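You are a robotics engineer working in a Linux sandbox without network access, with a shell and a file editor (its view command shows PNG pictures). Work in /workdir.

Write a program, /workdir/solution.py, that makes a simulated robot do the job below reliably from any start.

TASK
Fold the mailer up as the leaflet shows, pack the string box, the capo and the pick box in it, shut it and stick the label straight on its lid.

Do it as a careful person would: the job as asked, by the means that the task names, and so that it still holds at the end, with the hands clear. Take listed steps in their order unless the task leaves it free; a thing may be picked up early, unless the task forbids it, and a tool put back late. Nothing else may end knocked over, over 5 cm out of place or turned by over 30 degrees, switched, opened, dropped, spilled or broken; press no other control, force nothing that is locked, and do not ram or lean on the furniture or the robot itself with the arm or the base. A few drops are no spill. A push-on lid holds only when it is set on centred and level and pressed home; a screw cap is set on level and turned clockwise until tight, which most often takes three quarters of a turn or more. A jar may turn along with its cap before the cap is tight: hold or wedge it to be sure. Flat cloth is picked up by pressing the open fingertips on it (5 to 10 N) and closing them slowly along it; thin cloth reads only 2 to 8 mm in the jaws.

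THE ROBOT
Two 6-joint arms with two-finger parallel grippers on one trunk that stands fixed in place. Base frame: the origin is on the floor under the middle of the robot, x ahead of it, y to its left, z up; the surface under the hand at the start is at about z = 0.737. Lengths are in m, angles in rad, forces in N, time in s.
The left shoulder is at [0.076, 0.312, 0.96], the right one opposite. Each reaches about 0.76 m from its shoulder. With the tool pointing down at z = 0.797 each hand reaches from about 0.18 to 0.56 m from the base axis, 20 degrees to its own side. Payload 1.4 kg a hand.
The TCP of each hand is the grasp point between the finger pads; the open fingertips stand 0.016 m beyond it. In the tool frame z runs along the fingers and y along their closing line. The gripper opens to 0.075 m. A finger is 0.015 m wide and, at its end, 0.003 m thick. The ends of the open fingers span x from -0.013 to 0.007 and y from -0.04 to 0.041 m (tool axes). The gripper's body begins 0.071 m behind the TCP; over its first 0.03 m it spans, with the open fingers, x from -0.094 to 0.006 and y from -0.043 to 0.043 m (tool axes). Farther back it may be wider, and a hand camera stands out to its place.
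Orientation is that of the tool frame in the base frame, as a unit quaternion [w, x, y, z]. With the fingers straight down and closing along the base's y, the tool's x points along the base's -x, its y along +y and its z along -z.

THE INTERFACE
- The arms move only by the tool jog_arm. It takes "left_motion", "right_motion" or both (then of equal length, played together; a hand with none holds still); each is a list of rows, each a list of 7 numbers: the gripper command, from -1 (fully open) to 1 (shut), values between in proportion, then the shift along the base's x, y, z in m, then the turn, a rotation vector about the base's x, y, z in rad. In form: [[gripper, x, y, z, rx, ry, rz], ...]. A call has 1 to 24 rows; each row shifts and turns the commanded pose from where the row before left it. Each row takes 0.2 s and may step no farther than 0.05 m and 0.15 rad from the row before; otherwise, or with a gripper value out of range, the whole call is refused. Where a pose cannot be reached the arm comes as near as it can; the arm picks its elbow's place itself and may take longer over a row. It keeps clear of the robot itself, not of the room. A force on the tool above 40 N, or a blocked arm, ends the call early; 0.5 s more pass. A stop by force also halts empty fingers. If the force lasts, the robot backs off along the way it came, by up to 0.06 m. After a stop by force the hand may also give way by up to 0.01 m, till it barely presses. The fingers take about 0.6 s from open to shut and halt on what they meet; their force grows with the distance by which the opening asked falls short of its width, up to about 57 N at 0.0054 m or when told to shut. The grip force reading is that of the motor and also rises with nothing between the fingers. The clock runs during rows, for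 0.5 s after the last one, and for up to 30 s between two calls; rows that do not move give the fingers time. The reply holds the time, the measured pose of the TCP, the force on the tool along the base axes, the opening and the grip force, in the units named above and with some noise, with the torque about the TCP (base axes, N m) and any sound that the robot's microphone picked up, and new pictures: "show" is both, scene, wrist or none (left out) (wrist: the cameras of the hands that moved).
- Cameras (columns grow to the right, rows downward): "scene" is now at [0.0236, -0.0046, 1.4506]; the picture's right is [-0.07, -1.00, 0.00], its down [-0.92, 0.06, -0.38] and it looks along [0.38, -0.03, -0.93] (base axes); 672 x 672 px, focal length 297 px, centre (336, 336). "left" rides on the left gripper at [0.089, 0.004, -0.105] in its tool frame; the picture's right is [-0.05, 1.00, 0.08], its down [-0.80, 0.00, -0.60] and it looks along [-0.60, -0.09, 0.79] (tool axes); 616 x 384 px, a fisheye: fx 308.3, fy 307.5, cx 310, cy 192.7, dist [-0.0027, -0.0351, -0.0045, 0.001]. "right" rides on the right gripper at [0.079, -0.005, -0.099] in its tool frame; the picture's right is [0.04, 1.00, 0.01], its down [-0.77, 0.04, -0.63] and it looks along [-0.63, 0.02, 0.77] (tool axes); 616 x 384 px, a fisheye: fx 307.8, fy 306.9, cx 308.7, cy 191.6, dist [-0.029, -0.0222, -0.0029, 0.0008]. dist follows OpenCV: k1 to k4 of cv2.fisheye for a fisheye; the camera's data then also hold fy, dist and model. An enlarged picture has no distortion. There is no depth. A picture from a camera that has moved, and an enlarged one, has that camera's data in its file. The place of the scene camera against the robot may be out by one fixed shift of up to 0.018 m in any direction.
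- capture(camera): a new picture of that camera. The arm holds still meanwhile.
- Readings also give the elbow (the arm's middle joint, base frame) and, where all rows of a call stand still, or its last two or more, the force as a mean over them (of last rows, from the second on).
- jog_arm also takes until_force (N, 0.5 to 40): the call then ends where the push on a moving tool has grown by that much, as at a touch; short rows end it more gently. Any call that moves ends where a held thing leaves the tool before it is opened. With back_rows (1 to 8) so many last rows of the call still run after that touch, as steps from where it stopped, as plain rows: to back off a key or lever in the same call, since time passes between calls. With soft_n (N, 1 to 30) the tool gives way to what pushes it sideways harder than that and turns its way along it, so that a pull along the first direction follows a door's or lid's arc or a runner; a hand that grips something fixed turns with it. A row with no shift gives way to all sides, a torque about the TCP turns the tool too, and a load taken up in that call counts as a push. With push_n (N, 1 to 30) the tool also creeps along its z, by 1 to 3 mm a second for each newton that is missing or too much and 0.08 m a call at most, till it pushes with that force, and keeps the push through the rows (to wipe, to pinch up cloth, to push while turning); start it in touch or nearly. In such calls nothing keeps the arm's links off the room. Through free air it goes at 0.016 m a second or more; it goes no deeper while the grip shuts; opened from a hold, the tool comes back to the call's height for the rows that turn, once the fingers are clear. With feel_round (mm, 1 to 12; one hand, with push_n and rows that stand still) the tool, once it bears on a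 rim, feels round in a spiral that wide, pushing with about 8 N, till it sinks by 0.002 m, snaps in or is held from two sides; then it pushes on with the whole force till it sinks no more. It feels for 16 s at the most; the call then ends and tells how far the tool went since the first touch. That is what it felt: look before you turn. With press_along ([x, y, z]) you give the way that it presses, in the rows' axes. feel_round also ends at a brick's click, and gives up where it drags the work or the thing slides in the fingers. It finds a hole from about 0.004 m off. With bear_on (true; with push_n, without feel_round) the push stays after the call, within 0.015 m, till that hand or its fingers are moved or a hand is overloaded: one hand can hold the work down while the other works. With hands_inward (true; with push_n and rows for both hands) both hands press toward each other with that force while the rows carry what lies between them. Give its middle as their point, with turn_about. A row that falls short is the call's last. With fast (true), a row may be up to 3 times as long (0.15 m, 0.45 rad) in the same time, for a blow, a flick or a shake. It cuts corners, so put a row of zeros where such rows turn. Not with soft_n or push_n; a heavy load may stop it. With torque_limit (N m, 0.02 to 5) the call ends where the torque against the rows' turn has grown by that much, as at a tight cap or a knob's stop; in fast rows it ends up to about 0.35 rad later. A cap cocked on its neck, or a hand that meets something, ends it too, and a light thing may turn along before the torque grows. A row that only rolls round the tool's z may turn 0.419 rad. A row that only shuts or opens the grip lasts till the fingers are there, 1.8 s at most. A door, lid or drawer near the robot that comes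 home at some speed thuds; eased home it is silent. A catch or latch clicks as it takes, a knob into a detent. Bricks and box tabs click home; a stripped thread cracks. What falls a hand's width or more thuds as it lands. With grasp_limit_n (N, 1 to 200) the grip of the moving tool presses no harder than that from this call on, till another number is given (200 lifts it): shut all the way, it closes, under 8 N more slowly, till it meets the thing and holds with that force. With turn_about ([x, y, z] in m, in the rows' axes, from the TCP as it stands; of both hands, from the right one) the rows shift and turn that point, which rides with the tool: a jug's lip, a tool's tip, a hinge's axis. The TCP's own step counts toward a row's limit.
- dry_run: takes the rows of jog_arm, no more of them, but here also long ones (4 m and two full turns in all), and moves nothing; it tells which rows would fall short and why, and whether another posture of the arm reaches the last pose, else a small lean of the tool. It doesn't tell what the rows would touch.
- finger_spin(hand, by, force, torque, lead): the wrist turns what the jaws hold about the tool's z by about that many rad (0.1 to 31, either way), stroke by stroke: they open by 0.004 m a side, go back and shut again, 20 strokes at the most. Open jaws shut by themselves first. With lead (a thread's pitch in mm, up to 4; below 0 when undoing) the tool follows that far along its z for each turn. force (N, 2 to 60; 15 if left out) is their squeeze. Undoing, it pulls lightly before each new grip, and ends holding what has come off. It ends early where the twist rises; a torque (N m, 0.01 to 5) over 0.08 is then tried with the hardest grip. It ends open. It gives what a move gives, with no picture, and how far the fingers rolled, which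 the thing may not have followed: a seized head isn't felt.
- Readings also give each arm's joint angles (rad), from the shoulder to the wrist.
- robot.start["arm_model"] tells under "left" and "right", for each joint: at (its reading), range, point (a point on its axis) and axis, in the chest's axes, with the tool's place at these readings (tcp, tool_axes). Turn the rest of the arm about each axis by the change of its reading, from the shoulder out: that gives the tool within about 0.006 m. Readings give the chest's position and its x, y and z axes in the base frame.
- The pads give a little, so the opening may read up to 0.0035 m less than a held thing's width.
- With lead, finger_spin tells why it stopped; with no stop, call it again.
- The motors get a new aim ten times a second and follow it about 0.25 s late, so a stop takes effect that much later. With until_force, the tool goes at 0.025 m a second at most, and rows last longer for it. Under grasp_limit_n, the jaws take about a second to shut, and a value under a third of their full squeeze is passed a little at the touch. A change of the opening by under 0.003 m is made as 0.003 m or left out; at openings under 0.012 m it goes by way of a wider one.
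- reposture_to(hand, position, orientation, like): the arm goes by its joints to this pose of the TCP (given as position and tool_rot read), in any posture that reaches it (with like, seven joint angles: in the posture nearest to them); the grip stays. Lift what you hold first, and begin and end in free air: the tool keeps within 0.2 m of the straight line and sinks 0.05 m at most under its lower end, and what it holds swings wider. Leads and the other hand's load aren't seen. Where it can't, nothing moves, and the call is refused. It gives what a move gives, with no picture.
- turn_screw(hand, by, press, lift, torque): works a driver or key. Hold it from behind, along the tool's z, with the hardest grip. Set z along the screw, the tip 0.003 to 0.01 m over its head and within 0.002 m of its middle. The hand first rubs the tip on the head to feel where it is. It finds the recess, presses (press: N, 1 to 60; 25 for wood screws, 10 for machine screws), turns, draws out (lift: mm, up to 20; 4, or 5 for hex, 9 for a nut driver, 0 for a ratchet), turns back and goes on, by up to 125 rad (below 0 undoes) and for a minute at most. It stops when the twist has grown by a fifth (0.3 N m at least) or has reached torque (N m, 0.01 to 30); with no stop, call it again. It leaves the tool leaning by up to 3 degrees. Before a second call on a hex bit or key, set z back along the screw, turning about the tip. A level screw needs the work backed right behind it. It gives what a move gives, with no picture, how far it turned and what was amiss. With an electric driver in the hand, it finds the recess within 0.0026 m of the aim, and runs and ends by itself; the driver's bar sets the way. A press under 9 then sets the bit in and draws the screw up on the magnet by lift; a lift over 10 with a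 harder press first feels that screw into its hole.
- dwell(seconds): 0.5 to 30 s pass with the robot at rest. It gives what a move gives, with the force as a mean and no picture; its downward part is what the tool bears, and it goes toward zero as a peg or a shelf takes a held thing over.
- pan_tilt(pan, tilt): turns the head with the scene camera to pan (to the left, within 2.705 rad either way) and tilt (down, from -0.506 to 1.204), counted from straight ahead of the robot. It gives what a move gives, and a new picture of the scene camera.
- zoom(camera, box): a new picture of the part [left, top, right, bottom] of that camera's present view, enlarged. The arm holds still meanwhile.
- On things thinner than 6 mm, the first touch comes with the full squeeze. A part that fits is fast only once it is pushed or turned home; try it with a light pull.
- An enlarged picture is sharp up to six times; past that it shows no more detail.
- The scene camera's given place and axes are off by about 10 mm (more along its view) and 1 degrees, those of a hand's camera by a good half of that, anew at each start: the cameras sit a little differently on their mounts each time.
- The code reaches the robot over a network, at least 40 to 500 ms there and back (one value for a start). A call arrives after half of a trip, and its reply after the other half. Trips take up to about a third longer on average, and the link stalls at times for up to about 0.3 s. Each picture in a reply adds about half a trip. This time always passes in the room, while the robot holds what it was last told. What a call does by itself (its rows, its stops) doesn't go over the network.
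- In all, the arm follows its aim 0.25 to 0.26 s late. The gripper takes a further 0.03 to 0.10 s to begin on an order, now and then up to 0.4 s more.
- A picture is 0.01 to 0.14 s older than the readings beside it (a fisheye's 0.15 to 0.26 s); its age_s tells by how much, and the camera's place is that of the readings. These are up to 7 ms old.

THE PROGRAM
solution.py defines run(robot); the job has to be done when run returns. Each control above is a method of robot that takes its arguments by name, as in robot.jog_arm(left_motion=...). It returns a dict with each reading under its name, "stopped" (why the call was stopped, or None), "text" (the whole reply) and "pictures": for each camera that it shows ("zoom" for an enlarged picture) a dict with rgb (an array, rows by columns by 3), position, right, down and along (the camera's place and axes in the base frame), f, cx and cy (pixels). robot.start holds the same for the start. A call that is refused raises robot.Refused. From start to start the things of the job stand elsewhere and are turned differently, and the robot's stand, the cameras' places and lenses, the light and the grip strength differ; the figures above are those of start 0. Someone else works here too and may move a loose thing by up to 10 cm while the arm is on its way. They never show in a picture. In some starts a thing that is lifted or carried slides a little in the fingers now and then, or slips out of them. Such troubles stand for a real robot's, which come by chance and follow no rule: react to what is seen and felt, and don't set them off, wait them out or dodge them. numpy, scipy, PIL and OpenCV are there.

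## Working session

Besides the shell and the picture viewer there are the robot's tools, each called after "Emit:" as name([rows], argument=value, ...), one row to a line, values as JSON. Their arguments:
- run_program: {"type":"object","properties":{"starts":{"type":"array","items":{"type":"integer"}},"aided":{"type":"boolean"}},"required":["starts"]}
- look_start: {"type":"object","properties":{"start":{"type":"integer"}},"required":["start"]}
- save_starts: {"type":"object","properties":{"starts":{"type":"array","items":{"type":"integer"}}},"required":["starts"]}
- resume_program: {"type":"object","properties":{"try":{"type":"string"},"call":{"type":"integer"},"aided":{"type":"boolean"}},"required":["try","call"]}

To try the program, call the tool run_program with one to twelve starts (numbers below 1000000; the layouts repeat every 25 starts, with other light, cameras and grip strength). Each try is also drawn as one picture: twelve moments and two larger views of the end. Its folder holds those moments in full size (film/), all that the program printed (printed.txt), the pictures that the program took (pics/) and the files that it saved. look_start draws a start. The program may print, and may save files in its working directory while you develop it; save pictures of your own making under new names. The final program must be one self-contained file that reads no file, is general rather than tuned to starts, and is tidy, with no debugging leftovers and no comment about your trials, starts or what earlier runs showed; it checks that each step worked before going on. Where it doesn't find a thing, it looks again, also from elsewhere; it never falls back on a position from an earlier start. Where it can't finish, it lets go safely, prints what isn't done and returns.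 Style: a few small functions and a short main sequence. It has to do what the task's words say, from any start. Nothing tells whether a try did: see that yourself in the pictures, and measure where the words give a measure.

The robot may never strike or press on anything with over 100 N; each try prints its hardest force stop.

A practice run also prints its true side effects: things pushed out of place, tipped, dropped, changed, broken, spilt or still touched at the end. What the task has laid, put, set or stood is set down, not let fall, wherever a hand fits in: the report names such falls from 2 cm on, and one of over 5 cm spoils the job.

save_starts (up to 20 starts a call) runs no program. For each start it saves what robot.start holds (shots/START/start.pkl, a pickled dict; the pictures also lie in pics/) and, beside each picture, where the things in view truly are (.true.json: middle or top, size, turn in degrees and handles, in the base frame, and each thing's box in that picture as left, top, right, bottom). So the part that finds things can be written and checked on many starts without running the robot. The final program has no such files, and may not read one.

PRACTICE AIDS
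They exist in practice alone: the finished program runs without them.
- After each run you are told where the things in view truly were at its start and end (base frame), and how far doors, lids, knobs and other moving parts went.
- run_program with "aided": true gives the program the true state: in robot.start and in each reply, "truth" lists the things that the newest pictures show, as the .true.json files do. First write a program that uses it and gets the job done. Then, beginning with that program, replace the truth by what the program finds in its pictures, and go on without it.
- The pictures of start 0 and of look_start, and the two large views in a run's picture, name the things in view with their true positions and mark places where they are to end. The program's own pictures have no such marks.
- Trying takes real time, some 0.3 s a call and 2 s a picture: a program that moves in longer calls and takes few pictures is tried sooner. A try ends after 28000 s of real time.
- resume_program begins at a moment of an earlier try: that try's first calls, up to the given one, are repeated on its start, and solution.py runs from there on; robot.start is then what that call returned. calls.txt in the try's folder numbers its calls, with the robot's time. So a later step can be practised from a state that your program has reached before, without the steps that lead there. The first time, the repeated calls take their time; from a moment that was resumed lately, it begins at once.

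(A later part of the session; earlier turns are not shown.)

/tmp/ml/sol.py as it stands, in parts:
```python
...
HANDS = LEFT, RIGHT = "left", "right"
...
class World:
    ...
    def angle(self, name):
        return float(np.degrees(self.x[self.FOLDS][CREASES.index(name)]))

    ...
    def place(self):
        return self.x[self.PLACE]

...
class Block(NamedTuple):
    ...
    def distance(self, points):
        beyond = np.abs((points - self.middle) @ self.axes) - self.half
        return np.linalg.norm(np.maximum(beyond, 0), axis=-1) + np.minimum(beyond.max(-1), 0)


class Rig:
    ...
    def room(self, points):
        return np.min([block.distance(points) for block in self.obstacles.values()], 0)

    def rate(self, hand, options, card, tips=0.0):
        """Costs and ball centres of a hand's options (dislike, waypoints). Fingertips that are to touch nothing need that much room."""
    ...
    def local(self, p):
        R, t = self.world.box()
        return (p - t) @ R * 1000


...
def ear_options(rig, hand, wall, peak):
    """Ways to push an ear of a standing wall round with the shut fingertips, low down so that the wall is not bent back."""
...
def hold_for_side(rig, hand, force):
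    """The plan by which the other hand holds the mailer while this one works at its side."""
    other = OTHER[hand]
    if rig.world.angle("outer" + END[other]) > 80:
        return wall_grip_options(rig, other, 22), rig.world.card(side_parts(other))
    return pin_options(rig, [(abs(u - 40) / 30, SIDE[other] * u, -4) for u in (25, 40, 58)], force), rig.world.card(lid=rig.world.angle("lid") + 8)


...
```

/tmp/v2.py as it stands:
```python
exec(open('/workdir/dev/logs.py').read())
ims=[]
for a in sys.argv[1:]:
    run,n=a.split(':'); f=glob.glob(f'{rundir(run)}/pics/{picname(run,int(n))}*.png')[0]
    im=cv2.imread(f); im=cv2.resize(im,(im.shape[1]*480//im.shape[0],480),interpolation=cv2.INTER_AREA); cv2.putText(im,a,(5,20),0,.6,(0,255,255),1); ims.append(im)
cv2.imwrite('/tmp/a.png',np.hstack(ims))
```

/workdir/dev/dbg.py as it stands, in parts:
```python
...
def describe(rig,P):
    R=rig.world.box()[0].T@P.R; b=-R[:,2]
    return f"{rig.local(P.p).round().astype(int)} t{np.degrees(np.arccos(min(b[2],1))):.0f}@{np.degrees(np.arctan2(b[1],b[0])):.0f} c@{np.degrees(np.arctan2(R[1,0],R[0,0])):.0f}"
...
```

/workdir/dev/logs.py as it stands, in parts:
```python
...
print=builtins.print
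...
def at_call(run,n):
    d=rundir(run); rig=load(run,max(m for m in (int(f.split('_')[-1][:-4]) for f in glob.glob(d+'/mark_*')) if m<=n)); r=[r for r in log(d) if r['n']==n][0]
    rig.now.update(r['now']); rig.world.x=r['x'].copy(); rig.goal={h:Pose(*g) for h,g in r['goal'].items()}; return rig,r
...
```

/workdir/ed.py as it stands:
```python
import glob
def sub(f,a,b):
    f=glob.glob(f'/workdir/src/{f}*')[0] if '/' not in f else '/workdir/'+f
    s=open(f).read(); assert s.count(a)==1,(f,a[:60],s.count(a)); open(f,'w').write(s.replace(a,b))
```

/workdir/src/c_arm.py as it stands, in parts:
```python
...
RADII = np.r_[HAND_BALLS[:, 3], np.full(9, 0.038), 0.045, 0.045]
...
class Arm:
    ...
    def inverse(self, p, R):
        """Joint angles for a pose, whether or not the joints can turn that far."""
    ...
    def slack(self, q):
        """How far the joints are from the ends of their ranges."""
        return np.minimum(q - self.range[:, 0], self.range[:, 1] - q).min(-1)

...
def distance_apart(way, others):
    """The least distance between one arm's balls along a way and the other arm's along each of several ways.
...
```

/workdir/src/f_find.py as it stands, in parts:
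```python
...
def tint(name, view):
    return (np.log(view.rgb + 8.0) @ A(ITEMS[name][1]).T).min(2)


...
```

```bash
cd /workdir && cat src/g_hold.py src/m_main.py
```

```text
# ---------------------------------------------------------------- holding and moving the mailer

END = {LEFT: "L", RIGHT: "R"}
PLACES = A(list(product(np.arange(0.33, 0.52, 0.02), np.arange(-0.26, 0.27, 0.02), rad(np.arange(-130, -49, 8)))))
# Places (x, y, yaw) where the arms best reach the work.
FOR_WALLS, FOR_SIDES, FOR_LID = A([0.455, -0.02, -1.34]), A([0.445, 0, -1.57]), A([0.382, 0, -1.57])


class Hinge(NamedTuple):
    """Places and tool axes about a point of a crease (mm, degrees; at 0 its panel lies along flat)."""
    point: np.ndarray
    axis: np.ndarray
    flat: np.ndarray

    def along(self, angle):
        return rot(self.axis * rad(angle)) @ self.flat

    def at(self, radius, angle, ahead=0.0):
        return self.point + (self.along(angle) * radius + self.along(angle + 90) * ahead) / 1000

    def next(self, radius, angle):
        """The crease at the far edge of this one's panel."""
        return self._replace(point=self.at(radius, angle))

    def tool(self, angle, lean, camera):
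        """The hand stands out at this angle, closes across the crease, leans along it and has its camera that way."""
        return frame(-self.along(angle) - self.axis * np.tan(rad(lean)), x=self.axis * camera)

    def pushing(self, length, angle, R, gap, overlap=0, force=0.0):
        """The pose in which one finger's pad, reaching that far over the panel's far edge, holds it at this angle."""
        z, y = R[:, 2], R[:, 1] * np.sign(np.cross(R[:, 1], R[:, 2]) @ self.axis)
        inward = z / np.linalg.norm(np.cross(z, self.axis)) if z @ self.along(angle + 90) < 0 else -self.along(angle)
        return Pose(self.at(length, angle, -CARD / 2) + inward * overlap / 1000 + y * gap / 2, R, gap, force * self.along(angle + 90))

    def turned(self, pose, angle):
        R = rot(self.axis * rad(angle))
        return pose.carried(R, self.point - R @ self.point)


def crease(rig, name, place):
    """A panel's crease as it lies now, at this u or v of the pattern."""
    parent, (u, v), (a, b), _ = PANELS[name]
    R, t = rig.world.panels()[parent]
    return Hinge(t + R @ A([place if a else u, v if a else place, CARD / 2]) / 1000, R @ [a, b, 0], R @ [-b, a, 0])


def tilted(rig, toward, tilt, camera):
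    """Tool axes for a hand that leans by tilt toward a way (u, v), with its camera toward a way (u, v)."""
    return frame(-rig.way(*toward) * np.sin(rad(tilt)) - UP * np.cos(rad(tilt)), x=rig.way(*camera))


def pressing(p, R, force):
    """Touch first and only then bear down, so that nothing slides."""
    return [Pose(p + 0.018 * UP, R), Pose(p - 0.003 * UP, R), Pose(p, R, 0.0, -force * UP)]


def pin_options(rig, spots, force, height=CARD):
    """Ways for a hand to hold the mailer down at one of these spots (dislike, u, v)."""
    return [(dislike + (tilt / 35) ** 2, Way(hold=pressing(p, R, force)))
            for dislike, u, v in spots for p in [rig.at(u, v, height)] for tilt, R in LEANS]


def side_parts(hand):
    return [name + END[hand] for name in ("outer", "top", "inner", "fear", "bear")]


def gripping(grip, borne):
    return Way(hold=[grip.back(0.06, gap=0.04), grip.back(0.03, gap=0.04), grip.moved(gap=0.028), grip, borne])


def wall_grip_options(rig, hand, force):
    """Ways to grip a finished side wall and press it down, with a twist that keeps the mailer's far end on the table too."""
    s, options = SIDE[hand], []
    for place, lean, camera in product((-24, -10), (12, 20, 26), (s, -s)):
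        outer = crease(rig, "outer" + END[hand], place)
        grip = Pose(outer.at(18, 90, 3.3), outer.tool(90, s * lean, camera))
        borne = Pose(grip.p, rot(rig.way(0, -s) * force * 0.005) @ grip.R, 0.0, -force * UP)
        options.append((abs(lean - 20) / 8 + (place + 24) / 20 + (camera != s), gripping(grip, borne)))
    return options


def front_grip_options(rig, hand):
    front = crease(rig, "front", 28 * SIDE[hand])
    return [(4 + (lean / 20) ** 2, gripping(grip, grip.moved(force=-0.5 * UP))) for lean, camera in product(range(-30, 31, 15), (1, -1))
            for grip in [Pose(front.at(28, 90), front.tool(90, lean, camera))]]


def clamp_options(rig, hand):
    """Ways to bear on a finished side wall from outside, against the other hand."""
    s, options = SIDE[hand], []
    for tilt, R in LEANS:
        touch, out = Pose(rig.at(s * 104, 5, 22), R), rig.way(s, 0)
        if R[:, 2] @ out < -0.35:
            options.append((1 + (tilt / 35) ** 2, Way(hold=[touch.moved(out * 0.04 + UP * 0.05), touch.moved(out * 0.015), touch,
                                                             touch.moved(force=-5 * out - UP)])))
    return options


def take_hold(rig, ways):
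    """Follow ways whose last two poses are the touch and the press."""
    rig.exits.update({h: way[-2::-1] for h, way in ways.items()})
    rig.move({h: way[:-2] for h, way in ways.items()}, step=0.02, grasp_limit_n=200)
    held_up = [h for h in ways if np.linalg.norm(rig.miss(h)) > 0.015]
    if held_up:
        raise rig.snag(held_up)
    rig.settle(*ways, within=0.002)
    rig.move({h: way[-2:-1] for h, way in ways.items()}, step=0.008, wait=2)
    if any(way[0].gap and not 0.001 < rig.gap(h) < 0.016 for h, way in ways.items()):
        raise Trouble("the wall is not in the fingers")
    rig.move({h: way[-1:] for h, way in ways.items()}, step=0.01)


def draw_back(rig, hand):
    """Ease off and take a hand out of whatever it is in."""
    rig.trim[hand] = np.zeros(3)
    pose = Pose(*rig.pose(hand), min(rig.gap(hand) + 0.015, OPEN))
    options = [(dislike, [pose.back(far).moved(UP * high)])
               for dislike, far, high in ((30, 0, 0.005), (0, 0.06, 0.01), (2, 0.03, 0.04), (4, 0, 0.06), (15, 0.025, 0.005))]
    with suppress(Trouble):
        rig.move({hand: [pose] + options[rig.rate(hand, options, rig.world.card())[0].argmin()][1]}, step=0.012)


def let_go(rig):
    for _ in range(3):
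        exits, rig.exits = rig.exits, {}
        with suppress(Trouble):
            if exits:
                rig.move({h: way[:1] for h, way in exits.items()}, step=0.015)
                rig.trim.update({h: np.zeros(3) for h in exits})
                rig.move(exits, step=0.015)
            return rig.park()
        for hand in HANDS:
            draw_back(rig, hand)
    raise Trouble("the arms do not get clear")


def crowding(rig, places):
    """For each of these places, the cost of the mailer coming near other things or the robot, or its floor near the table's edge."""
    now = rig.world.place()
    middles = places * LEVEL + rig.at(0, 0) * UP
    edges = (rig.world.edges()[0][::3] - rig.at(0, 0)) @ rot(UP * (now - places)) + middles[:, None]
    room = np.minimum(rig.room(edges), edges[..., 0] - 0.12).min(1)
    return short(room, 0.025, 0.006) + short(room, 0.006, 0.0007) + short(-rig.table.distance(middles), 0.09, 0.02)


def next_stop(rig, goal):
    """A place on the least crowded way to a goal that takes only a small turn and shift."""
    now, cell = rig.world.place(), A([0.015, 0.015, 0.06])
    start = ((now - goal + np.pi) % (2 * np.pi) - np.pi) / cell
    corner = np.minimum(start, 0).round() - 6
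    cells = np.stack(np.indices(np.abs(start).round().astype(int) + 13), -1) + corner
    toll = A([crowding(rig, now + (layer.reshape(-1, 3) - start) * cell) for layer in cells]).reshape(cells.shape[:3]) / 10
    rest, lengths = np.where(cells.any(-1), 1e9, 0), np.linalg.norm(np.indices((3, 3, 3)) - 1, axis=0)
    for _ in range(80):
        rest = np.minimum(rest, grey_erosion(rest, structure=-lengths) + toll)
    hop = np.linalg.norm(cells - start, axis=-1)
    near = (hop < 9.3) & (rest <= max(rest.flat[hop.argmin()] - 3, 0))
    line = map_coordinates(toll, (np.linspace(start, cells[near], 10) - corner).T, order=1).mean(1)
    return now + (cells[near][(hop[near] * (0.5 + 0.7 * line) + rest[near]).argmin()] - start) * cell


def slide_options(rig, hand, motions):
    """Ways for a hand to press on a level panel on its own side and take that along. The fingers creep on card, so they go farther."""
    panels, middles, options = rig.world.panels(), A([turn @ rig.at(0, 0) + shift for turn, shift in motions]), []
    spots = [(0, "lid", 55, 152), (0, "lid", 55, 200)] if rig.world.angle("lid") > 80 else [
        (0, "floor", 55, 0), (0, "outer", 125, 0), (4, "inner", 186, 0), (0, "front", 70, -88), (0, "back", 70, 88), (0, "lid", 40, 150)]
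    for (dislike, name, u, v), end in product(spots, HANDS):
        R, t = panels.get(name + END[end]) or panels[name]
        spot = t + R @ flat([(SIDE[end] * u, v)])[0] + UP * CARD / 2000
        track = A([turn @ spot + shift for turn, shift in motions])
        track += 0.5 * (track - track[2]) - 0.25 * (middles - middles[2])
        aside, drag = -SIDE[hand] * (motions[2][0] @ (spot - rig.at(0, 0)))[1], 4 * unit(track[-1] - spot + 1e-9) - 10 * UP
        for tilt, R in LEANS[::2] if abs(R[2, 2]) > 0.99 and aside > 0 else []:
            options.append((dislike + 5 - aside / 0.04 + (tilt / 25) ** 2, Way(
                hold=pressing(track[0], R, 10), draw=[Pose(p, R, 0.0, drag) for p in track[1:]], leave=pressing(track[-1], R, 0)[1::-1])))
    card, (R, t) = rig.world.card(), motions[-1]
    costs = [rig.rate(hand, [(dislike, way[part]) for dislike, way in options], points)[0]
             for part, points in ((slice(3), card), (slice(-3, None), card @ R.T + t))]
    return [(cost, way) for cost, (_, way) in zip(np.max(costs, 0), options)]


def carry_options(rig, hand, grips, motions):
    """Ways for a hand to take the mailer along with one of these grips."""
    card = rig.world.card(side_parts(hand) + ["front"])
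    costs = [rig.rate(hand, [(dislike, way.carried(R, t)) for dislike, way in grips], card @ R.T + t)[0] for R, t in motions]
    return [(cost, Way(hold=way, draw=[way[-1].carried(*m) for m in motions[1:]], leave=way.carried(*motions[-1])[-2::-1]))
            for cost, (_, way) in zip(np.max(costs, 0), grips)]


def moving_plans(rig, motions):
    """The hands' options for taking the mailer over the table: between them, by a locked wall while it is open, or else under them."""
    locked = [h for h in HANDS if rig.world.angle("outer" + END[h]) > 80]
    if len(locked) == 2:
        yield {h: carry_options(rig, h, clamp_options(rig, h), motions) for h in HANDS}
    if locked and rig.world.angle("lid") < 80:
        for h in locked:
            yield {h: carry_options(rig, h, wall_grip_options(rig, h, 0.5) + front_grip_options(rig, h) * (len(locked) == 2), motions)}
    else:
        yield {h: slide_options(rig, h, motions) for h in HANDS}


def move_mailer(rig, goal):
    world = rig.world
    plans = moving_plans(rig, [motion(world.place(), place) for place in np.linspace(world.place(), goal, 5)])
    ways = rig.best(min(({h: (options, [-UP]) for h, options in plan.items()} for plan in plans), key=lambda plan: rig.weigh(plan)[0]))
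    rig.travel({h: way[0] for h, way in ways.items()})
    check_mailer(rig)
    take_hold(rig, {h: way.hold for h, way in ways.items()})
    rig.exits = {}
    rig.move({h: way.draw for h, way in ways.items()}, step=0.008, turn=0.08)
    with suppress(Trouble):
        rig.settle(*ways, within=0.004, most=0.025)
    world.x[world.PLACE], rig.exits = goal, {h: way.leave for h, way in ways.items()}
    let_go(rig)
    look(rig)


def better_place(rig, plan, wish, least):
    """The place for the mailer, if there is one, where the hands' plans cost least and less than this."""
    world, here, goal = rig.world, rig.world.x.copy(), None
    dislikes = place_dislikes(rig, wish)
    order = dislikes.copy()
    for _ in range(30):
        k = order.argmin()
        if order[k] >= least:
            break
        world.x[world.PLACE] = PLACES[k]
        cost = dislikes[k] + rig.weigh(plan(), least=least - dislikes[k])[0]
        least, goal = (cost, PLACES[k]) if cost < least else (least, goal)
        order += 6 * np.exp(-(((PLACES - PLACES[k]) / [0.03, 0.045, 0.2]) ** 2).sum(1))
        order[k] = np.inf
    world.x = here
    return goal


def make_room(rig, plan, wish):
    """The hands' ways for a step, after moving the mailer if they reach it much better elsewhere."""
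    least, ways = rig.weigh(plan())
    for bother in (12, 25, 60):
        goal = better_place(rig, plan, wish, least - bother) if least > bother else None
        if goal is None:
            break
        shift_mailer(rig, goal)
        least, ways = rig.weigh(plan())
    if not ways:
        raise Trouble("there is no room for the arms to do it")
    return ways


def place_dislikes(rig, wish):
    """How much worse than the best each place is: crowded, far from the wished one or with the feeder in the right hand's way."""
    beside = PLACES * LEVEL + rig.at(0, 0) * UP + rot(UP * PLACES) @ [0.17, 0.12, 0.04]
    dislikes = np.concatenate([crowding(rig, some) for some in np.array_split(PLACES, 10)])
    dislikes += ((np.abs(PLACES - wish) / [0.03, 0.018, 0.14]) ** [2, 1, 2]).sum(1)
    dislikes += short(rig.obstacles["feeder"].distance(beside), 0.11, 0.025)
    return dislikes - dislikes.min()


def shift_mailer(rig, goal):
    for _ in range(12):
        stop = next_stop(rig, goal)
        move_mailer(rig, stop)
        if np.allclose(np.sin(stop - goal), 0):
            return
    raise Trouble("the mailer does not turn")


def is_near(seen, thing):
    return seen and np.linalg.norm(seen.middle - thing.middle) < 0.012 and abs(seen.axes[:, 0] @ thing.axes[:, 1]) < 0.15


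def make_sure(rig, seen, place):
    """Go on only if a thing is still seen in its place, or was found there again after the arms had hidden it."""
    if not seen and not any(np.linalg.norm(place - doubt) < 0.006 for doubt in rig.doubts):
        rig.doubts.append(place)
        raise Doubt("it is not seen where it was")


def check_mailer(rig):
    """Look past the arms whether the mailer is still in its place."""
    world, before = rig.world, rig.world.x
    world.nudge(rig.close_view(rig.at(0, 50, 30), 0.27), world.SLIDES, (16, 8, 4, 2))
    moved, world.x = np.abs(world.x - before)[world.PLACE], before
    make_sure(rig, (moved < [0.007, 0.007, 0.05]).all(), rig.at(0, 0))


def set_to(rig, wish, hand, plans):
    """Bring a hand to the beginning of its work and let the other one hold the mailer. plans gives (options, card to avoid) for each."""
    world, other = rig.world, OTHER[hand]
    ways = make_room(rig, lambda: {h: (list(options), card) for h, (options, card) in zip((hand, other), plans())}, wish)
    planned = world.place()
    rig.travel({h: way[0] for h, way in ways.items()})
    check_mailer(rig)
    take_hold(rig, {other: ways[other].carried(*motion(planned, world.place()))})
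    world.loosen(0.003, 1)
    world.see(rig.view(hand))
    return ways[hand].carried(*motion(planned, world.place()))


def persist(rig, what, step, is_done, tries=4):
    """Take a step until it is seen to be done. Both are told how often it has been taken before."""
    rig.snags, rig.doubts, failures = {h: [] for h in HANDS}, [], 0
    while failures < tries and len(rig.doubts) < 12:
        try:
            step(failures)
        except Trouble as trouble:
            print(f"{what}: {trouble}")
            failures -= isinstance(trouble, Doubt)
            for hand in set(HANDS) - set(rig.exits):
                draw_back(rig, hand)
        let_go(rig)
        if is_done(max(failures, 0)):
            return
        failures += 1
    raise Trouble(f"{what} does not work")
# ---------------------------------------------------------------- the job

def square_up(rig, wish, within):
    """Bring the mailer, if need be, this near (x, y, yaw) to the best place for what comes next."""
    goal = PLACES[place_dislikes(rig, wish).argmin()]

    def is_square(tries):
        look(rig)
        return (np.cos(rig.world.place() - goal) > np.cos(A(within) * (1 + tries / 2))).all()
    if not is_square(0):
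        persist(rig, "squaring the mailer up", lambda _: shift_mailer(rig, goal), is_square)


def steps():
    yield "finding the things", get_bearings
    yield "turning the blank", partial(square_up, wish=FOR_WALLS, within=(1, 1, 0.52))
    yield "lifting the back wall", partial(raise_wall, wall="back", least=44)
    for wall in FORE:
        yield f"raising the {wall} wall", partial(raise_wall, wall=wall, least=83)
    yield "squaring the mailer up", partial(square_up, wish=FOR_SIDES, within=(0.025, 0.035, 0.11))
    for wall in FORE:
        yield f"keeping the {wall} wall up", partial(raise_wall, wall=wall, least=77)
    for hand, wall in product(HANDS, FORE):
        yield f"folding the {hand} {wall} ear in", partial(fold_ear, hand=hand, wall=wall)
    for hand in HANDS:
        yield f"folding the {hand} side wall", partial(fold_side, hand=hand)
    yield "packing the string box, the capo and the pick box", pack
    yield "squaring the mailer up again", partial(square_up, wish=FOR_LID, within=(0.06, 0.06, 0.25))
    yield "folding the lid's flaps", fold_flaps
    yield "shutting the lid", shut_lid
    yield "sticking the label on", label_lid
    yield "keeping the lid shut", shut_lid


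def run(robot):
    rig, to_do = Rig(robot), list(steps())
    try:
        while to_do:
            to_do[0][1](rig)
            del to_do[0]
    except (Trouble, robot.Refused) as trouble:
        with suppress(Trouble, robot.Refused):
            let_go(rig)
        print(f"Stopped: {trouble}. Not done: {', '.join(what for what, _ in to_do)}.")
```

```bash
cd /workdir && cat > /tmp/e1.py <<'E'
from ed import sub
sub('f_','''# The things to pack: size, and weights of log red, green and blue whose least sum marks the colour.
ITEMS = {"string box": ((0.086, 0.043, 0.020), [(1, -1, 0), (0.6, 0, -0.6)]),
         "pick box": ((0.055, 0.038, 0.020), [(-1, 1, 0), (0, 1, -1)]),
         "capo": ((0.070, 0.040, 0.022), [(-1, 0, 1), (0, -1, 1)])}''','''# The things to pack: size, weights of log red, green and blue whose least sum marks the colour, and a sum that brown may reach.
ITEMS = {"string box": ((0.086, 0.043, 0.020), [(1, -1, 0), (0.6, 0, -0.6)], 0.2),
         "pick box": ((0.055, 0.038, 0.020), [(-1, 1, 0), (0, 1, -1)], 0),
         "capo": ((0.070, 0.040, 0.022), [(-1, 0, 1), (0, -1, 1)], 0)}''')
sub('f_','tint(name, view), [(0, None)]','tint(name, view), [(ITEMS[name][2], None)]')
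E
PYTHONPATH=. python3 /tmp/e1.py; grep -n "ITEMS" src/*.py dev/*.py | cut -c1-140 | head -20; sed -n '1,75p' src/i_sides.py; ./tr 135_start156 76 368 | cut -c1-150
```

```text
src/f_find.py:6:ITEMS = {"string box": ((0.086, 0.043, 0.020), [(1, -1, 0), (0.6, 0, -0.6)], 0.2),
src/f_find.py:73:    return (np.log(view.rgb + 8.0) @ A(ITEMS[name][1]).T).min(2)
src/f_find.py:78:    size, white, colour, found = A(ITEMS[name][0]), whiteness(view.rgb), tint(name, view), [(ITEMS[name][2], None)]
src/f_find.py:95:    colour, size, step = tint(name, view), A(ITEMS[name][0]), 0.002
src/f_find.py:124:    found = name in ITEMS and find_by_colour(rig, name, rig.close_view(halfway, 0.28), halfway, 0.3)
src/f_find.py:149:    for name in ITEMS:
src/j_pack.py:35:    packed = {k: Block(rig.at(u, 6, 11), frame(UP, x=rig.way(0, 1)), A(ITEMS[k][0]) / 2) for k, u in SLOT.items()}
dev/dbg.py:175:    for n in ITEMS: rig.obstacles[n]=true_block(T[n])
# ---------------------------------------------------------------- ears and side walls

def ear_options(rig, hand, wall, peak):
    """Ways to push an ear of a standing wall round with the shut fingertips, low down so that the wall is not bent back."""
    name, leans = wall[0] + "ear" + END[hand], side_leans(rig, hand, range(8, 65, 8), range(-60, 121, 20))
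    ear, upward, card = crease(rig, name, 72 * FORE[wall]), crease(rig, wall, 0).along(rig.world.angle(wall)), rig.world.card([name], **{wall: 92})
    stages, angles = [], np.linspace(rig.world.angle(name) - 16, peak, 14)
    for k, angle in enumerate(angles):
        overhang = (ear.along(angle + 90) @ leans @ FINGER_EDGES[FINGER_EDGES[:, 2] > -0.045].T).max(1)
        dislikes = 2 * (1 + leans[:, 2, 2]) + short(-overhang, -0.006, 0.003 if angle > 140 else 0.007)
        poses = [sweeping(ear, 43, angle, R, 35, upward).moved(UP * 0.006 * max(np.sin(rad(angle)), 0)) for R in leans]
        stages.append([(dislike, [pose.back(0.06), pose.back(0.03)] * (k == 0) + [pose]) for dislike, pose in zip(dislikes, poses)])
    for chain in best_chains(leans, [rig.rate(hand, stage, card)[0] for stage in stages]):
        dislikes, pushes = zip(*[stage[k] for stage, k in zip(stages, chain)])
        push, flush = sum(pushes, []), 2 + (angles < 16).sum()
        yield sum(dislikes) / 4, Way(straighten=push[:flush], push=push[flush:],
                                     leave=[pose.moved(UP * 0.005) for pose in push[-2:-5:-1]] + [push[-4].back(0.06)])


def hold_for_side(rig, hand, force):
    """The plan by which the other hand holds the mailer while this one works at its side."""
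    other = OTHER[hand]
    if rig.world.angle("outer" + END[other]) > 80:
        return wall_grip_options(rig, other, 22), rig.world.card(side_parts(other))
    return pin_options(rig, [(abs(u - 40) / 30, SIDE[other] * u, -4) for u in (25, 40, 58)], force), rig.world.card(lid=rig.world.angle("lid") + 8)


def fold_ear(rig, hand, wall):
    world, ear = rig.world, wall[0] + "ear" + END[hand]

    def step(tries):
        way = set_to(rig, FOR_SIDES, hand, lambda: ((ear_options(rig, hand, wall, 170 + 4 * tries), world.card([ear])), hold_for_side(rig, hand, 16)))
        rig.move({hand: way.straighten}, step=0.015, wait=9)
        rig.move({hand: way.push}, step=0.012, wait=10 + 10 * tries)
        rig.move({hand: way.leave}, step=0.02)
        world.expect(**{ear: 90})

    def is_in(tries):
        look(rig, {ear: range(-42, 121, 3)})
        return world.angle(ear) > 82 - 3 * tries
    persist(rig, f"folding the {hand} {wall} ear in", step, is_in)


def side_lift_options(rig, hand):
    """Ways to loosen a side flap from the table, curl it up, bend its inner wall over, take that by the faces and lift the outer wall with it."""
    s, outer = SIDE[hand], crease(rig, "outer" + END[hand], -8)
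    lying = rig.world.angle("top" + END[hand]) < 20
    for slant, lean, camera in product((-8, 0, 8), (0, 12, 24, 32), (s, -s)):
        def held(angle, direction, radius=25, gap=0.0, force=0.0):
            return Pose(outer.next(55, angle).at(radius, direction), outer.tool(direction, s * lean, camera), gap, force * outer.along(angle + 90))

        def behind(direction, radius=59.6, overlap=16, angle=0, gap=0.0, force=0.0):
            return outer.next(55, angle).pushing(radius, direction, outer.tool(72, s * lean, camera), gap, overlap, force)
        up = prise_way(outer, 114.6, 20, slant, camera, 11)[:6] + [
            prise_way(outer.next(55, 7), 59.6, a, np.interp(a, (20, 80), (slant, s * lean)), camera, grip)[-1]
            for a, grip in ((10, 9), (30, 7), (48, 5.5), (65, 4.5), (80, 3.5), (93, 2.5))]
        yield (slant / 5) ** 2 + lean / 20, Way(
            loosen=prise_way(outer, 114.6, 8, slant, camera, 5) * lying, prise=up * lying, catch=[held(0, 80, 30, 0.05), held(0, 80, 30)] * lying,
            under=[held(0, 80, 30, 0.06)] * lying + [held(0, 80, 80, 0.06), behind(55, 82, 0), behind(30, 82, 0), behind(9, 69, 0), behind(26, overlap=15)],
            bend=[behind(a, angle=lift, force=1.8) for a, lift in ((45, 7), (75, 7), (100, 6), (120, 4), (140, 1), (155, 0), (168, 0))],
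            over=[behind(a) for a in (150, 120, 90, 60)] + [held(0, 80, 80), held(0, 88, 75, 0.06), held(0, 88, gap=0.06)], pinch=[held(0, 88)],
            lift=[held(20, 94, force=4.5), held(42, 98, force=4.5), held(62, 102, force=4)],
            leave=[held(34, 100), held(30, 100, gap=0.04), held(30, 92, 75, OPEN)])


def lift_side(rig, hand):
    world, flap = rig.world, side_parts(hand)[:3]
    way = set_to(rig, FOR_SIDES, hand, lambda: ((side_lift_options(rig, hand), world.card(flap)), hold_for_side(rig, hand, 18)))
    if way.prise:
        prise(rig, hand, way.loosen)
        prise(rig, hand, way.prise)
        pinch(rig, hand, way.catch)
    rig.push(hand, way.under, step=0.02)
    rig.push(hand, way.bend, step=0.012, wait=18)
    rig.push(hand, way.over, step=0.02)
80 bearings (0.473 -0.112 -131) 
80 table [ 300. -105. 742.9] leaflet [ 815. -140. 742.9]
81 - squaring the mailer up 0
81 MOVE to (0.450 -0.075 -102) 
91 done F13/12 err [-4 2 0] 
96 MOVE to (0.450 -0.060 -74) 
107 done F11/10 err [ 3 2 -1] 
112 done F2/3 
113 - back wall 0
129 prised bearL=60
133 peak back=53 bearL=55
137 done F6/15 back=20 bearL=9
141 - back wall 1
152 peak back=102 lid=8 wingL=5
153 done F2/23 back=52 lid=1 wingL=2
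158 - front wall 0
158 here inf -> goal (0.47 -0.08 -82) dislike 3
158 MOVE to (0.470 -0.080 -82) 
168 done F13/12 err [-3 2 0] 
190 prised back=50 fearL=52
194 peak fearL=57 front=53
198 done F4/15 fearL=9 front=22
202 - front wall 1
241 done F16/19 err [-4 3 0] fearL=-5 fearR=-14 front=88
245 - back wall 0
288 done F16/28 back=148 bearL=-3 bearR=-13
293 - squaring the mailer up 0
293 MOVE to (0.410 -0.030 -82) 
302 done F15/13 
307 MOVE to (0.410 -0.000 -82) 
315 done F14/12 
319 done F2/3 
320 - left front ear in 0
331 peak err [-3 -3 0] back=82 fearL=157 front=81
332 done F2/18 err [-3 -3 0] fearL=90
337 - left back ear in 0
347 peak bearL=168
348 done F2/15 bearL=94
352 - right front ear in 0
363 peak fearR=170
364 done F22/5 fearR=97
368 - right back ear in 0
368 here 78 -> goal (0.39 -0.08 -90) dislike 6
368 MOVE to (0.390 -0.080 -90) 
```

```bash
cd /workdir && sed -n '378,398p;444,451p' runs/135_start156/calls.txt | tr '\n' ';'; python3 dev/lg.py 135_start156 382 387 lr back lid bearR 2>&1 | cut -c1-260;  python3 dev/lg.py 135_start156 446 451 lr back lid bearR 2>&1 | cut -c1-260; python3 /tmp/v2.py 135_start156:382 135_start156:385 135_start156:449
```

```text
378 817.4 s jog_arm;379 818.8 s jog_arm;380 820.2 s jog_arm;381 826.0 s jog_arm;382 826.4 s zoom;383 862.2 s jog_arm;384 863.5 s jog_arm;385 863.9 s zoom;386 865.3 s jog_arm;387 867.0 s jog_arm;388 868.3 s jog_arm;389 869.8 s jog_arm;390 875.8 s jog_arm;391 877.2 s jog_arm;392 877.6 s zoom;393 913.5 s jog_arm;394 915.0 s jog_arm;395 915.4 s zoom;396 916.8 s jog_arm;397 918.5 s jog_arm;398 919.8 s jog_arm;444 1072.5 s jog_arm;445 1078.1 s jog_arm;446 1078.5 s zoom;447 1114.4 s jog_arm;448 1116.7 s jog_arm;449 1117.1 s zoom;450 1118.5 s jog_arm;451 1120.8 s jog_arm;382      box[4 -1 1 -2 t0] 
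383 travel  l[-105 21 68] e[-2 -1 -4] F[-1 0 1] g0 r[98 104 95] e[-3 -2 -3] F[0 -1 0] g0 back=79.8 lid=0.2 bearR=-12.8 box[0 -1 1 1 t0] 
384 travel  l[-54 5 39] e[-4 -9 -18] F[-1 1 1] g0 r[98 104 95] e[-3 -2 -3] F[-1 -1 0] g0  
386 take_hold  l[-53 5 39] e[-5 -9 -18] F[-1 0 2] g0 r[98 104 95] e[-3 -2 -3] F[-1 0 0] g0 back=79.8 lid=0.2 bearR=-12.8 box[-1 -1 1 1 t0] 
387 draw_back  l[-53 5 39] e[-5 -9 -18] F[-1 0 1] g0 r[103 106 126] e[1 0 -2] F[0 -1 0] g15 back=81.7 lid=0.3 bearR=-12.8 box[0 -1 1 1 t0] 
446      box[2 4 1 2 t0] 
447 travel  l[-154 75 200] e[1 -3 2] F[-2 -1 1] g0 r[172 68 80] e[-2 0 -2] F[0 0 1] g0 lid=-0.0 bearR=-12.8 box[1 0 1 0 t0] 
448 travel  l[-52 4 37] e[-6 -8 -16] F[-2 0 2] g0 r[165 73 77] e[-2 0 -3] F[0 -1 0] g0 back=77.9 bearR=-12.8 box[4 -2 1 1 t0] 
450 take_hold  l[-52 4 37] e[-6 -8 -16] F[0 0 2] g0 r[165 73 77] e[-2 0 -3] F[-1 -1 0] g0  
451 draw_back  l[-52 4 37] e[-6 -8 -16] F[-1 0 3] g0 r[202 60 136] e[-1 1 -3] F[-1 -1 0] g15 back=77.9 lid=-0.0 box[4 -2 1 1 t0] 
```

View /tmp/a.png

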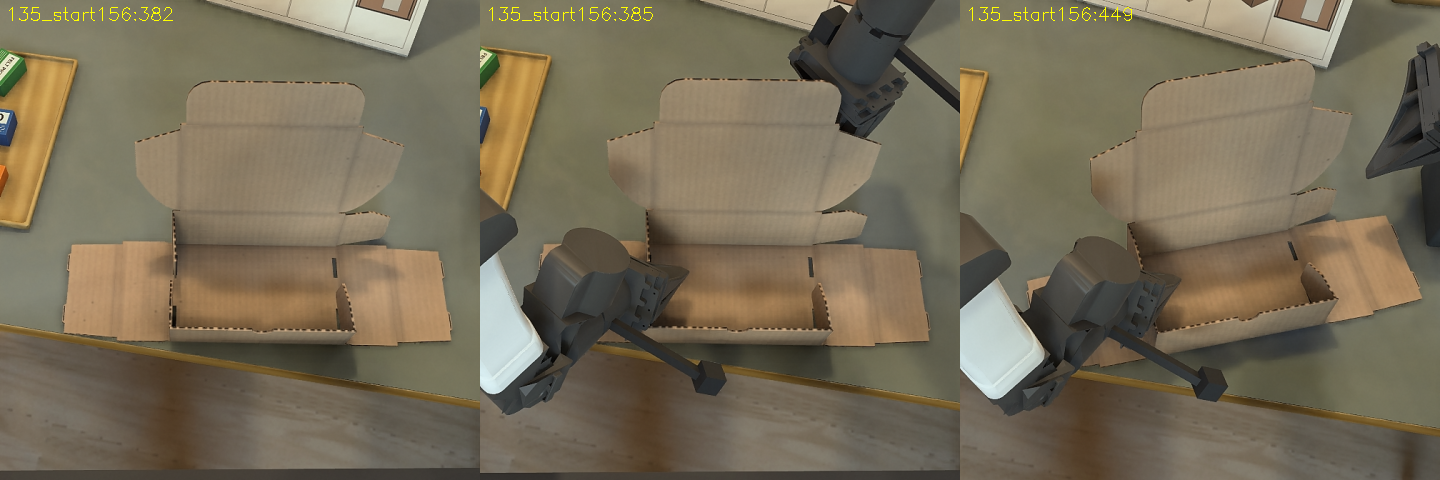

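```bash
cd /workdir && cat > /tmp/p4.py <<'E'
exec(open('/workdir/dev/logs.py').read())
import time
for n in (368,382,446):
    rig,r=at_call('135_start156',n+(n!=368)); w=rig.world; rig.snags={h:[] for h in HANDS}
    print(n,np.round(w.place(),3),{k:round(w.angle(k)) for k in ('back','lid','front','bearR','fearL','bearL','fearR','wingR')})
    opts=list(ear_options(rig,RIGHT,'back',170)); c,b=rig.rate(RIGHT,opts,w.card(['bearR']))
    ho,card=hold_for_side(rig,RIGHT,16); c2,b2=rig.rate(LEFT,ho,card)
    print('right',np.round(np.sort(c)[:25]).tolist(),'left',np.round(np.sort(c2)[:10]).tolist(),np.isfinite(c2).sum())
    i=c.argmin()
    for p in opts[i][1]:
        cc,bb=rig.rate(RIGHT,[(0,[p])],w.card(['bearR'])); room={k:(o.distance(bb[0,0,0])-RADII).min() for k,o in rig.obstacles.items()}; k=min(room,key=room.get)
        print('   ',describe(rig,p),'%.0f'%cc[0],k,'%.0f'%(room[k]*1000),'slack %.2f'%rig.arms[RIGHT].slack(rig.arms[RIGHT].inverse(p.p,p.R)))
    o=np.argsort(c2)[:12]
    print([(round(c2[j]),round(1000*distance_apart(b[i],b2[[j]])[0]),describe(rig,ho[j][1][0])) for j in o[:6]])
    print({k:np.round(rig.local(o.middle)).tolist() for k,o in rig.obstacles.items() if k in('feeder','tray')})
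E
python3 /tmp/p4.py; grep -n "def distance_apart" -A8 src/c_arm.py; grep -n "^RADII\|^LEEWAY\|^LEANS\|def short\|def leaning" -A3 src/*.py | head -50
```

```text
368 [ 0.4  0.  -1.4] {'back': 82, 'lid': 0, 'front': 80, 'bearR': -74, 'fearL': 90, 'bearL': 97, 'fearR': 90, 'wingR': 0}
right [60.0, 60.0, 61.0, 61.0, 61.0, 61.0, 61.0, 62.0, 62.0, 62.0, 63.0, 63.0, 63.0, 63.0, 64.0, 64.0, 64.0, 64.0, 65.0, 65.0, 66.0, 67.0, 68.0, 69.0, 70.0] left [1.0, 1.0, 2.0, 2.0, 2.0, 2.0, 2.0, 2.0, 2.0, 2.0] 644
    [ 58 105  39] t56@0 c@-71 13 robot 30 slack 0.07
    [ 33 105  23] t56@0 c@-71 8 robot 29 slack 0.12
    [  8 105   6] t56@0 c@-71 7 robot 27 slack 0.12
    [ 83 113   5] t16@-40 c@-99 5 robot 41 slack 0.31
    [ 99 115   4] t16@-60 c@-99 5 robot 46 slack 0.48
    [119 106   6] t16@-20 c@-99 2 robot 37 slack 0.20
    [134  88   8] t40@-0 c@-81 0 robot 33 slack 0.20
    [139  66  13] t48@0 c@-82 0 robot 40 slack 0.46
    [136  47  17] t48@0 c@-82 0 robot 46 slack 0.61
    [127  34  21] t56@-20 c@-91 0 robot 63 slack 0.62
    [114  24  23] t56@-40 c@-95 0 robot 71 slack 0.84
    [97 20 24] t56@-40 c@-95 0 robot 71 slack 0.83
    [83 22 23] t56@-40 c@-95 0 robot 71 slack 0.84
    [71 28 22] t48@-60 c@-58 1 robot 74 slack 0.83
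    [60 38 18] t48@-80 c@-49 0 robot 72 slack 0.93
    [53 52 14] t48@-80 c@-27 0 robot 69 slack 1.00
    [60 38 23] t48@-80 c@-49 0 robot 72 slack 0.93
    [71 28 27] t48@-60 c@-58 0 robot 75 slack 0.83
    [83 22 28] t56@-40 c@-95 0 robot 71 slack 0.84
    [121 -10  57] t56@-40 c@-95 0 robot 78 slack 0.69
[(1, -34, '[-40  -4  21] t15@-98 c@-159'), (1, -50, '[-25  -4  21] t30@-98 c@-98'), (2, -52, '[-40  -4  21] t30@-68 c@-102'), (2, -39, '[-40  -4  21] t30@-68 c@-68'), (2, -35, '[-40  -4  21] t30@-98 c@-98'), (2, -40, '[-25  -4  21] t15@-98 c@-159')]
{'feeder': [462.0, 25.0, 37.0], 'tray': [-201.0, 233.0, 5.0]}
382 [ 0.4 -0.1 -1.6] {'back': 121, 'lid': 0, 'front': 81, 'bearR': -63, 'fearL': 90, 'bearL': 102, 'fearR': 98, 'wingR': 0}
right [218.0, 252.0, 263.0, 264.0, 271.0, 273.0, 288.0, 300.0, 301.0, 311.0, 314.0, 323.0, 328.0, 333.0, 343.0, 343.0, 351.0, 354.0, 358.0, 359.0, 371.0, 371.0, 377.0, 386.0, 416.0] left [57.0, 106.0, 129.0, 131.0, 143.0, 145.0, 153.0, 155.0, 169.0, 179.0] 507
    [ 95 102  92] t16@20 c@-49 0 robot 56 slack 0.26
    [87 99 63] t16@20 c@-49 0 robot 56 slack 0.36
    [79 96 35] t16@20 c@-49 0 robot 54 slack 0.46
    [110  91  31] t16@40 c@-48 0 robot 50 slack 0.31
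    [123  84  27] t16@40 c@-68 0 robot 50 slack 0.34
    [133  74  22] t24@40 c@-67 0 robot 46 slack 0.24
    [138  63  14] t32@20 c@-86 0 robot 52 slack 0.46
    [138  50   9] t40@0 c@-104 0 feeder 22 slack 0.84
    [133  39   4] t40@-20 c@-124 0 feeder 26 slack 0.86
    [124  28  -1] t40@-20 c@-124 0 feeder 31 slack 0.87
    [112  22  -4] t40@-20 c@-124 2 feeder 36 slack 0.87
    [99 19 -6] t48@-60 c@-149 3 robot 24 slack 0.39
    [84 20 -5] t48@-60 c@-149 10 robot 26 slack 0.40
    [70 26 -3] t56@-60 c@-149 22 robot 11 slack 0.21
    [62 30 -2] t56@-40 c@-129 49 robot 65 slack 0.58
    [57 29 -5] t32@-20 c@174 37 robot 71 slack 0.14
    [62 30  3] t56@-40 c@-129 50 robot 66 slack 0.57
    [70 26  2] t56@-60 c@-149 20 robot 11 slack 0.23
    [84 20  0] t48@-60 c@-149 20 robot 26 slack 0.39
    [106 -19  35] t48@-60 c@-149 1 robot 14 slack 0.21
[(57, 27, '[-58  -4  21] t55@-118 c@-28'), (106, -12, '[-58  -4  21] t55@-88 c@-17'), (129, 74, '[-58  -4  21] t55@-148 c@140'), (131, 82, '[-40  -4  21] t55@152 c@-118'), (143, -18, '[-40  -4  21] t55@-88 c@-17'), (145, 107, '[-58  -4  21] t43@152 c@-95')]
{'feeder': [358.0, 131.0, 37.0], 'tray': [-331.0, 219.0, 5.0]}
446 [ 0.4 -0.1 -1.4] {'back': 121, 'lid': 0, 'front': 88, 'bearR': -7, 'fearL': 86, 'bearL': 102, 'fearR': 98, 'wingR': 0}
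right [262.0, 279.0, 301.0, 304.0, 357.0, 371.0, 373.0, 383.0, 383.0, 390.0, 396.0, 411.0, 416.0, 426.0, 433.0, 443.0, 446.0, 448.0, 459.0, 482.0, 496.0, 500.0, 507.0, 509.0, 524.0] left [50.0, 58.0, 65.0, 96.0, 97.0, 103.0, 112.0, 113.0, 114.0, 122.0] 367
    [163  73  74] t40@-20 c@-102 0 feeder 36 slack 0.43
    [145  80  51] t40@-20 c@-102 0 feeder 26 slack 0.54
    [127  86  28] t40@-20 c@-102 0 feeder 32 slack 0.64
    [137  67  17] t32@0 c@-98 0 feeder 28 slack 0.26
    [138  57  12] t32@0 c@-98 0 feeder 23 slack 0.33
    [137  47   7] t40@0 c@-82 1 label 14 slack 0.29
    [133  38   3] t40@0 c@-82 0 feeder 17 slack 0.36
    [126  30   0] t40@-20 c@-102 2 feeder 14 slack 0.84
    [120  25  -2] t48@-80 c@-163 2 feeder 29 slack 0.57
    [109  20  -5] t48@-80 c@-163 2 feeder 40 slack 0.54
    [98 19 -6] t48@-80 c@-163 5 feeder 51 slack 0.52
    [86 19 -6] t48@-60 c@-156 11 feeder 37 slack 0.68
    [75 23 -4] t48@-60 c@-156 14 feeder 45 slack 0.67
    [65 29 -1] t48@-60 c@-156 57 feeder 52 slack 0.68
    [66 21 -8] t32@0 c@136 18 feeder 22 slack 0.08
    [ 60  16 -12] t32@0 c@136 25 feeder 24 slack 0.07
    [66 21 -3] t32@0 c@136 25 feeder 26 slack 0.08
    [65 29  4] t48@-60 c@-156 83 feeder 52 slack 0.68
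    [75 23  1] t48@-60 c@-156 15 feeder 45 slack 0.67
    [ 97 -16  36] t48@-60 c@-156 0 feeder 46 slack 0.54
[(50, -32, '[-25  -4  21] t55@-100 c@-171'), (58, -19, '[-58  -4  21] t55@-100 c@-171'), (65, -30, '[-40  -4  21] t55@-100 c@-171'), (96, -33, '[-40  -4  21] t43@-100 c@170'), (97, 24, '[-58  -4  21] t55@-130 c@159'), (103, -16, '[-58  -4  21] t43@-100 c@170')]
{'feeder': [317.0, 43.0, 37.0], 'tray': [-342.0, 264.0, 5.0]}
86:def distance_apart(way, others):
87-    """The least distance between one arm's balls along a way and the other arm's along each of several ways.
88-    Ways of equal length are gone together, otherwise the shorter one first."""
89-    use, m, n = np.r_[0, 1, 12, 13, 16:len(RADII)], len(way), others.shape[1]
90-    steps = np.arange(m if m == n else m + n - 1)
91-    a = way[..., use, :].astype(np.float32)[np.clip(steps - (n - 1) * (n < m), 0, m - 1)]
92-    b = others[..., use, :].astype(np.float32)[:, np.clip(steps - (m - 1) * (m < n), 0, n - 1)]
93-    square = (b ** 2).sum(-1)[..., None] + (a ** 2).sum(-1)[..., None, :] - b @ (2 * a.swapaxes(-1, -2))
94-    radii = np.r_[RADII[use][:-1], 0.03].astype(np.float32)
src/a_geo.py:36:def short(value, wanted, scale):
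src/a_geo.py-37-    """A cost for falling short of what is wanted."""
src/a_geo.py-38-    return (np.maximum(wanted - value, 0) / scale) ** 2
src/a_geo.py-39-
--
src/a_geo.py:68:def leaning(toward, tilt, roll):
src/a_geo.py-69-    """Tool axes for a hand whose body leans by tilt toward a level direction, its camera rolled away from the robot."""
src/a_geo.py-70-    return rot(np.cross(UP, unit(toward)) * rad(tilt)) @ rot(UP * rad(roll)) @ DOWN
src/a_geo.py-71-
--
src/a_geo.py:73:LEANS = [(tilt, leaning([np.cos(toward), np.sin(toward), 0], tilt, roll)) for tilt in (0, 15, 30, 43, 55)
src/a_geo.py-74-         for toward in rad(np.arange(0, 360 if tilt else 1, 30)) for roll in range(-120, 121, 30)]
--
src/c_arm.py:14:RADII = np.r_[HAND_BALLS[:, 3], np.full(9, 0.038), 0.045, 0.045]
src/c_arm.py:15:LEEWAY = np.minimum(RADII + 0.003, 0.022)      # the room that each ball should have
src/c_arm.py-16-
src/c_arm.py-17-
src/c_arm.py-18-class Arm:
```

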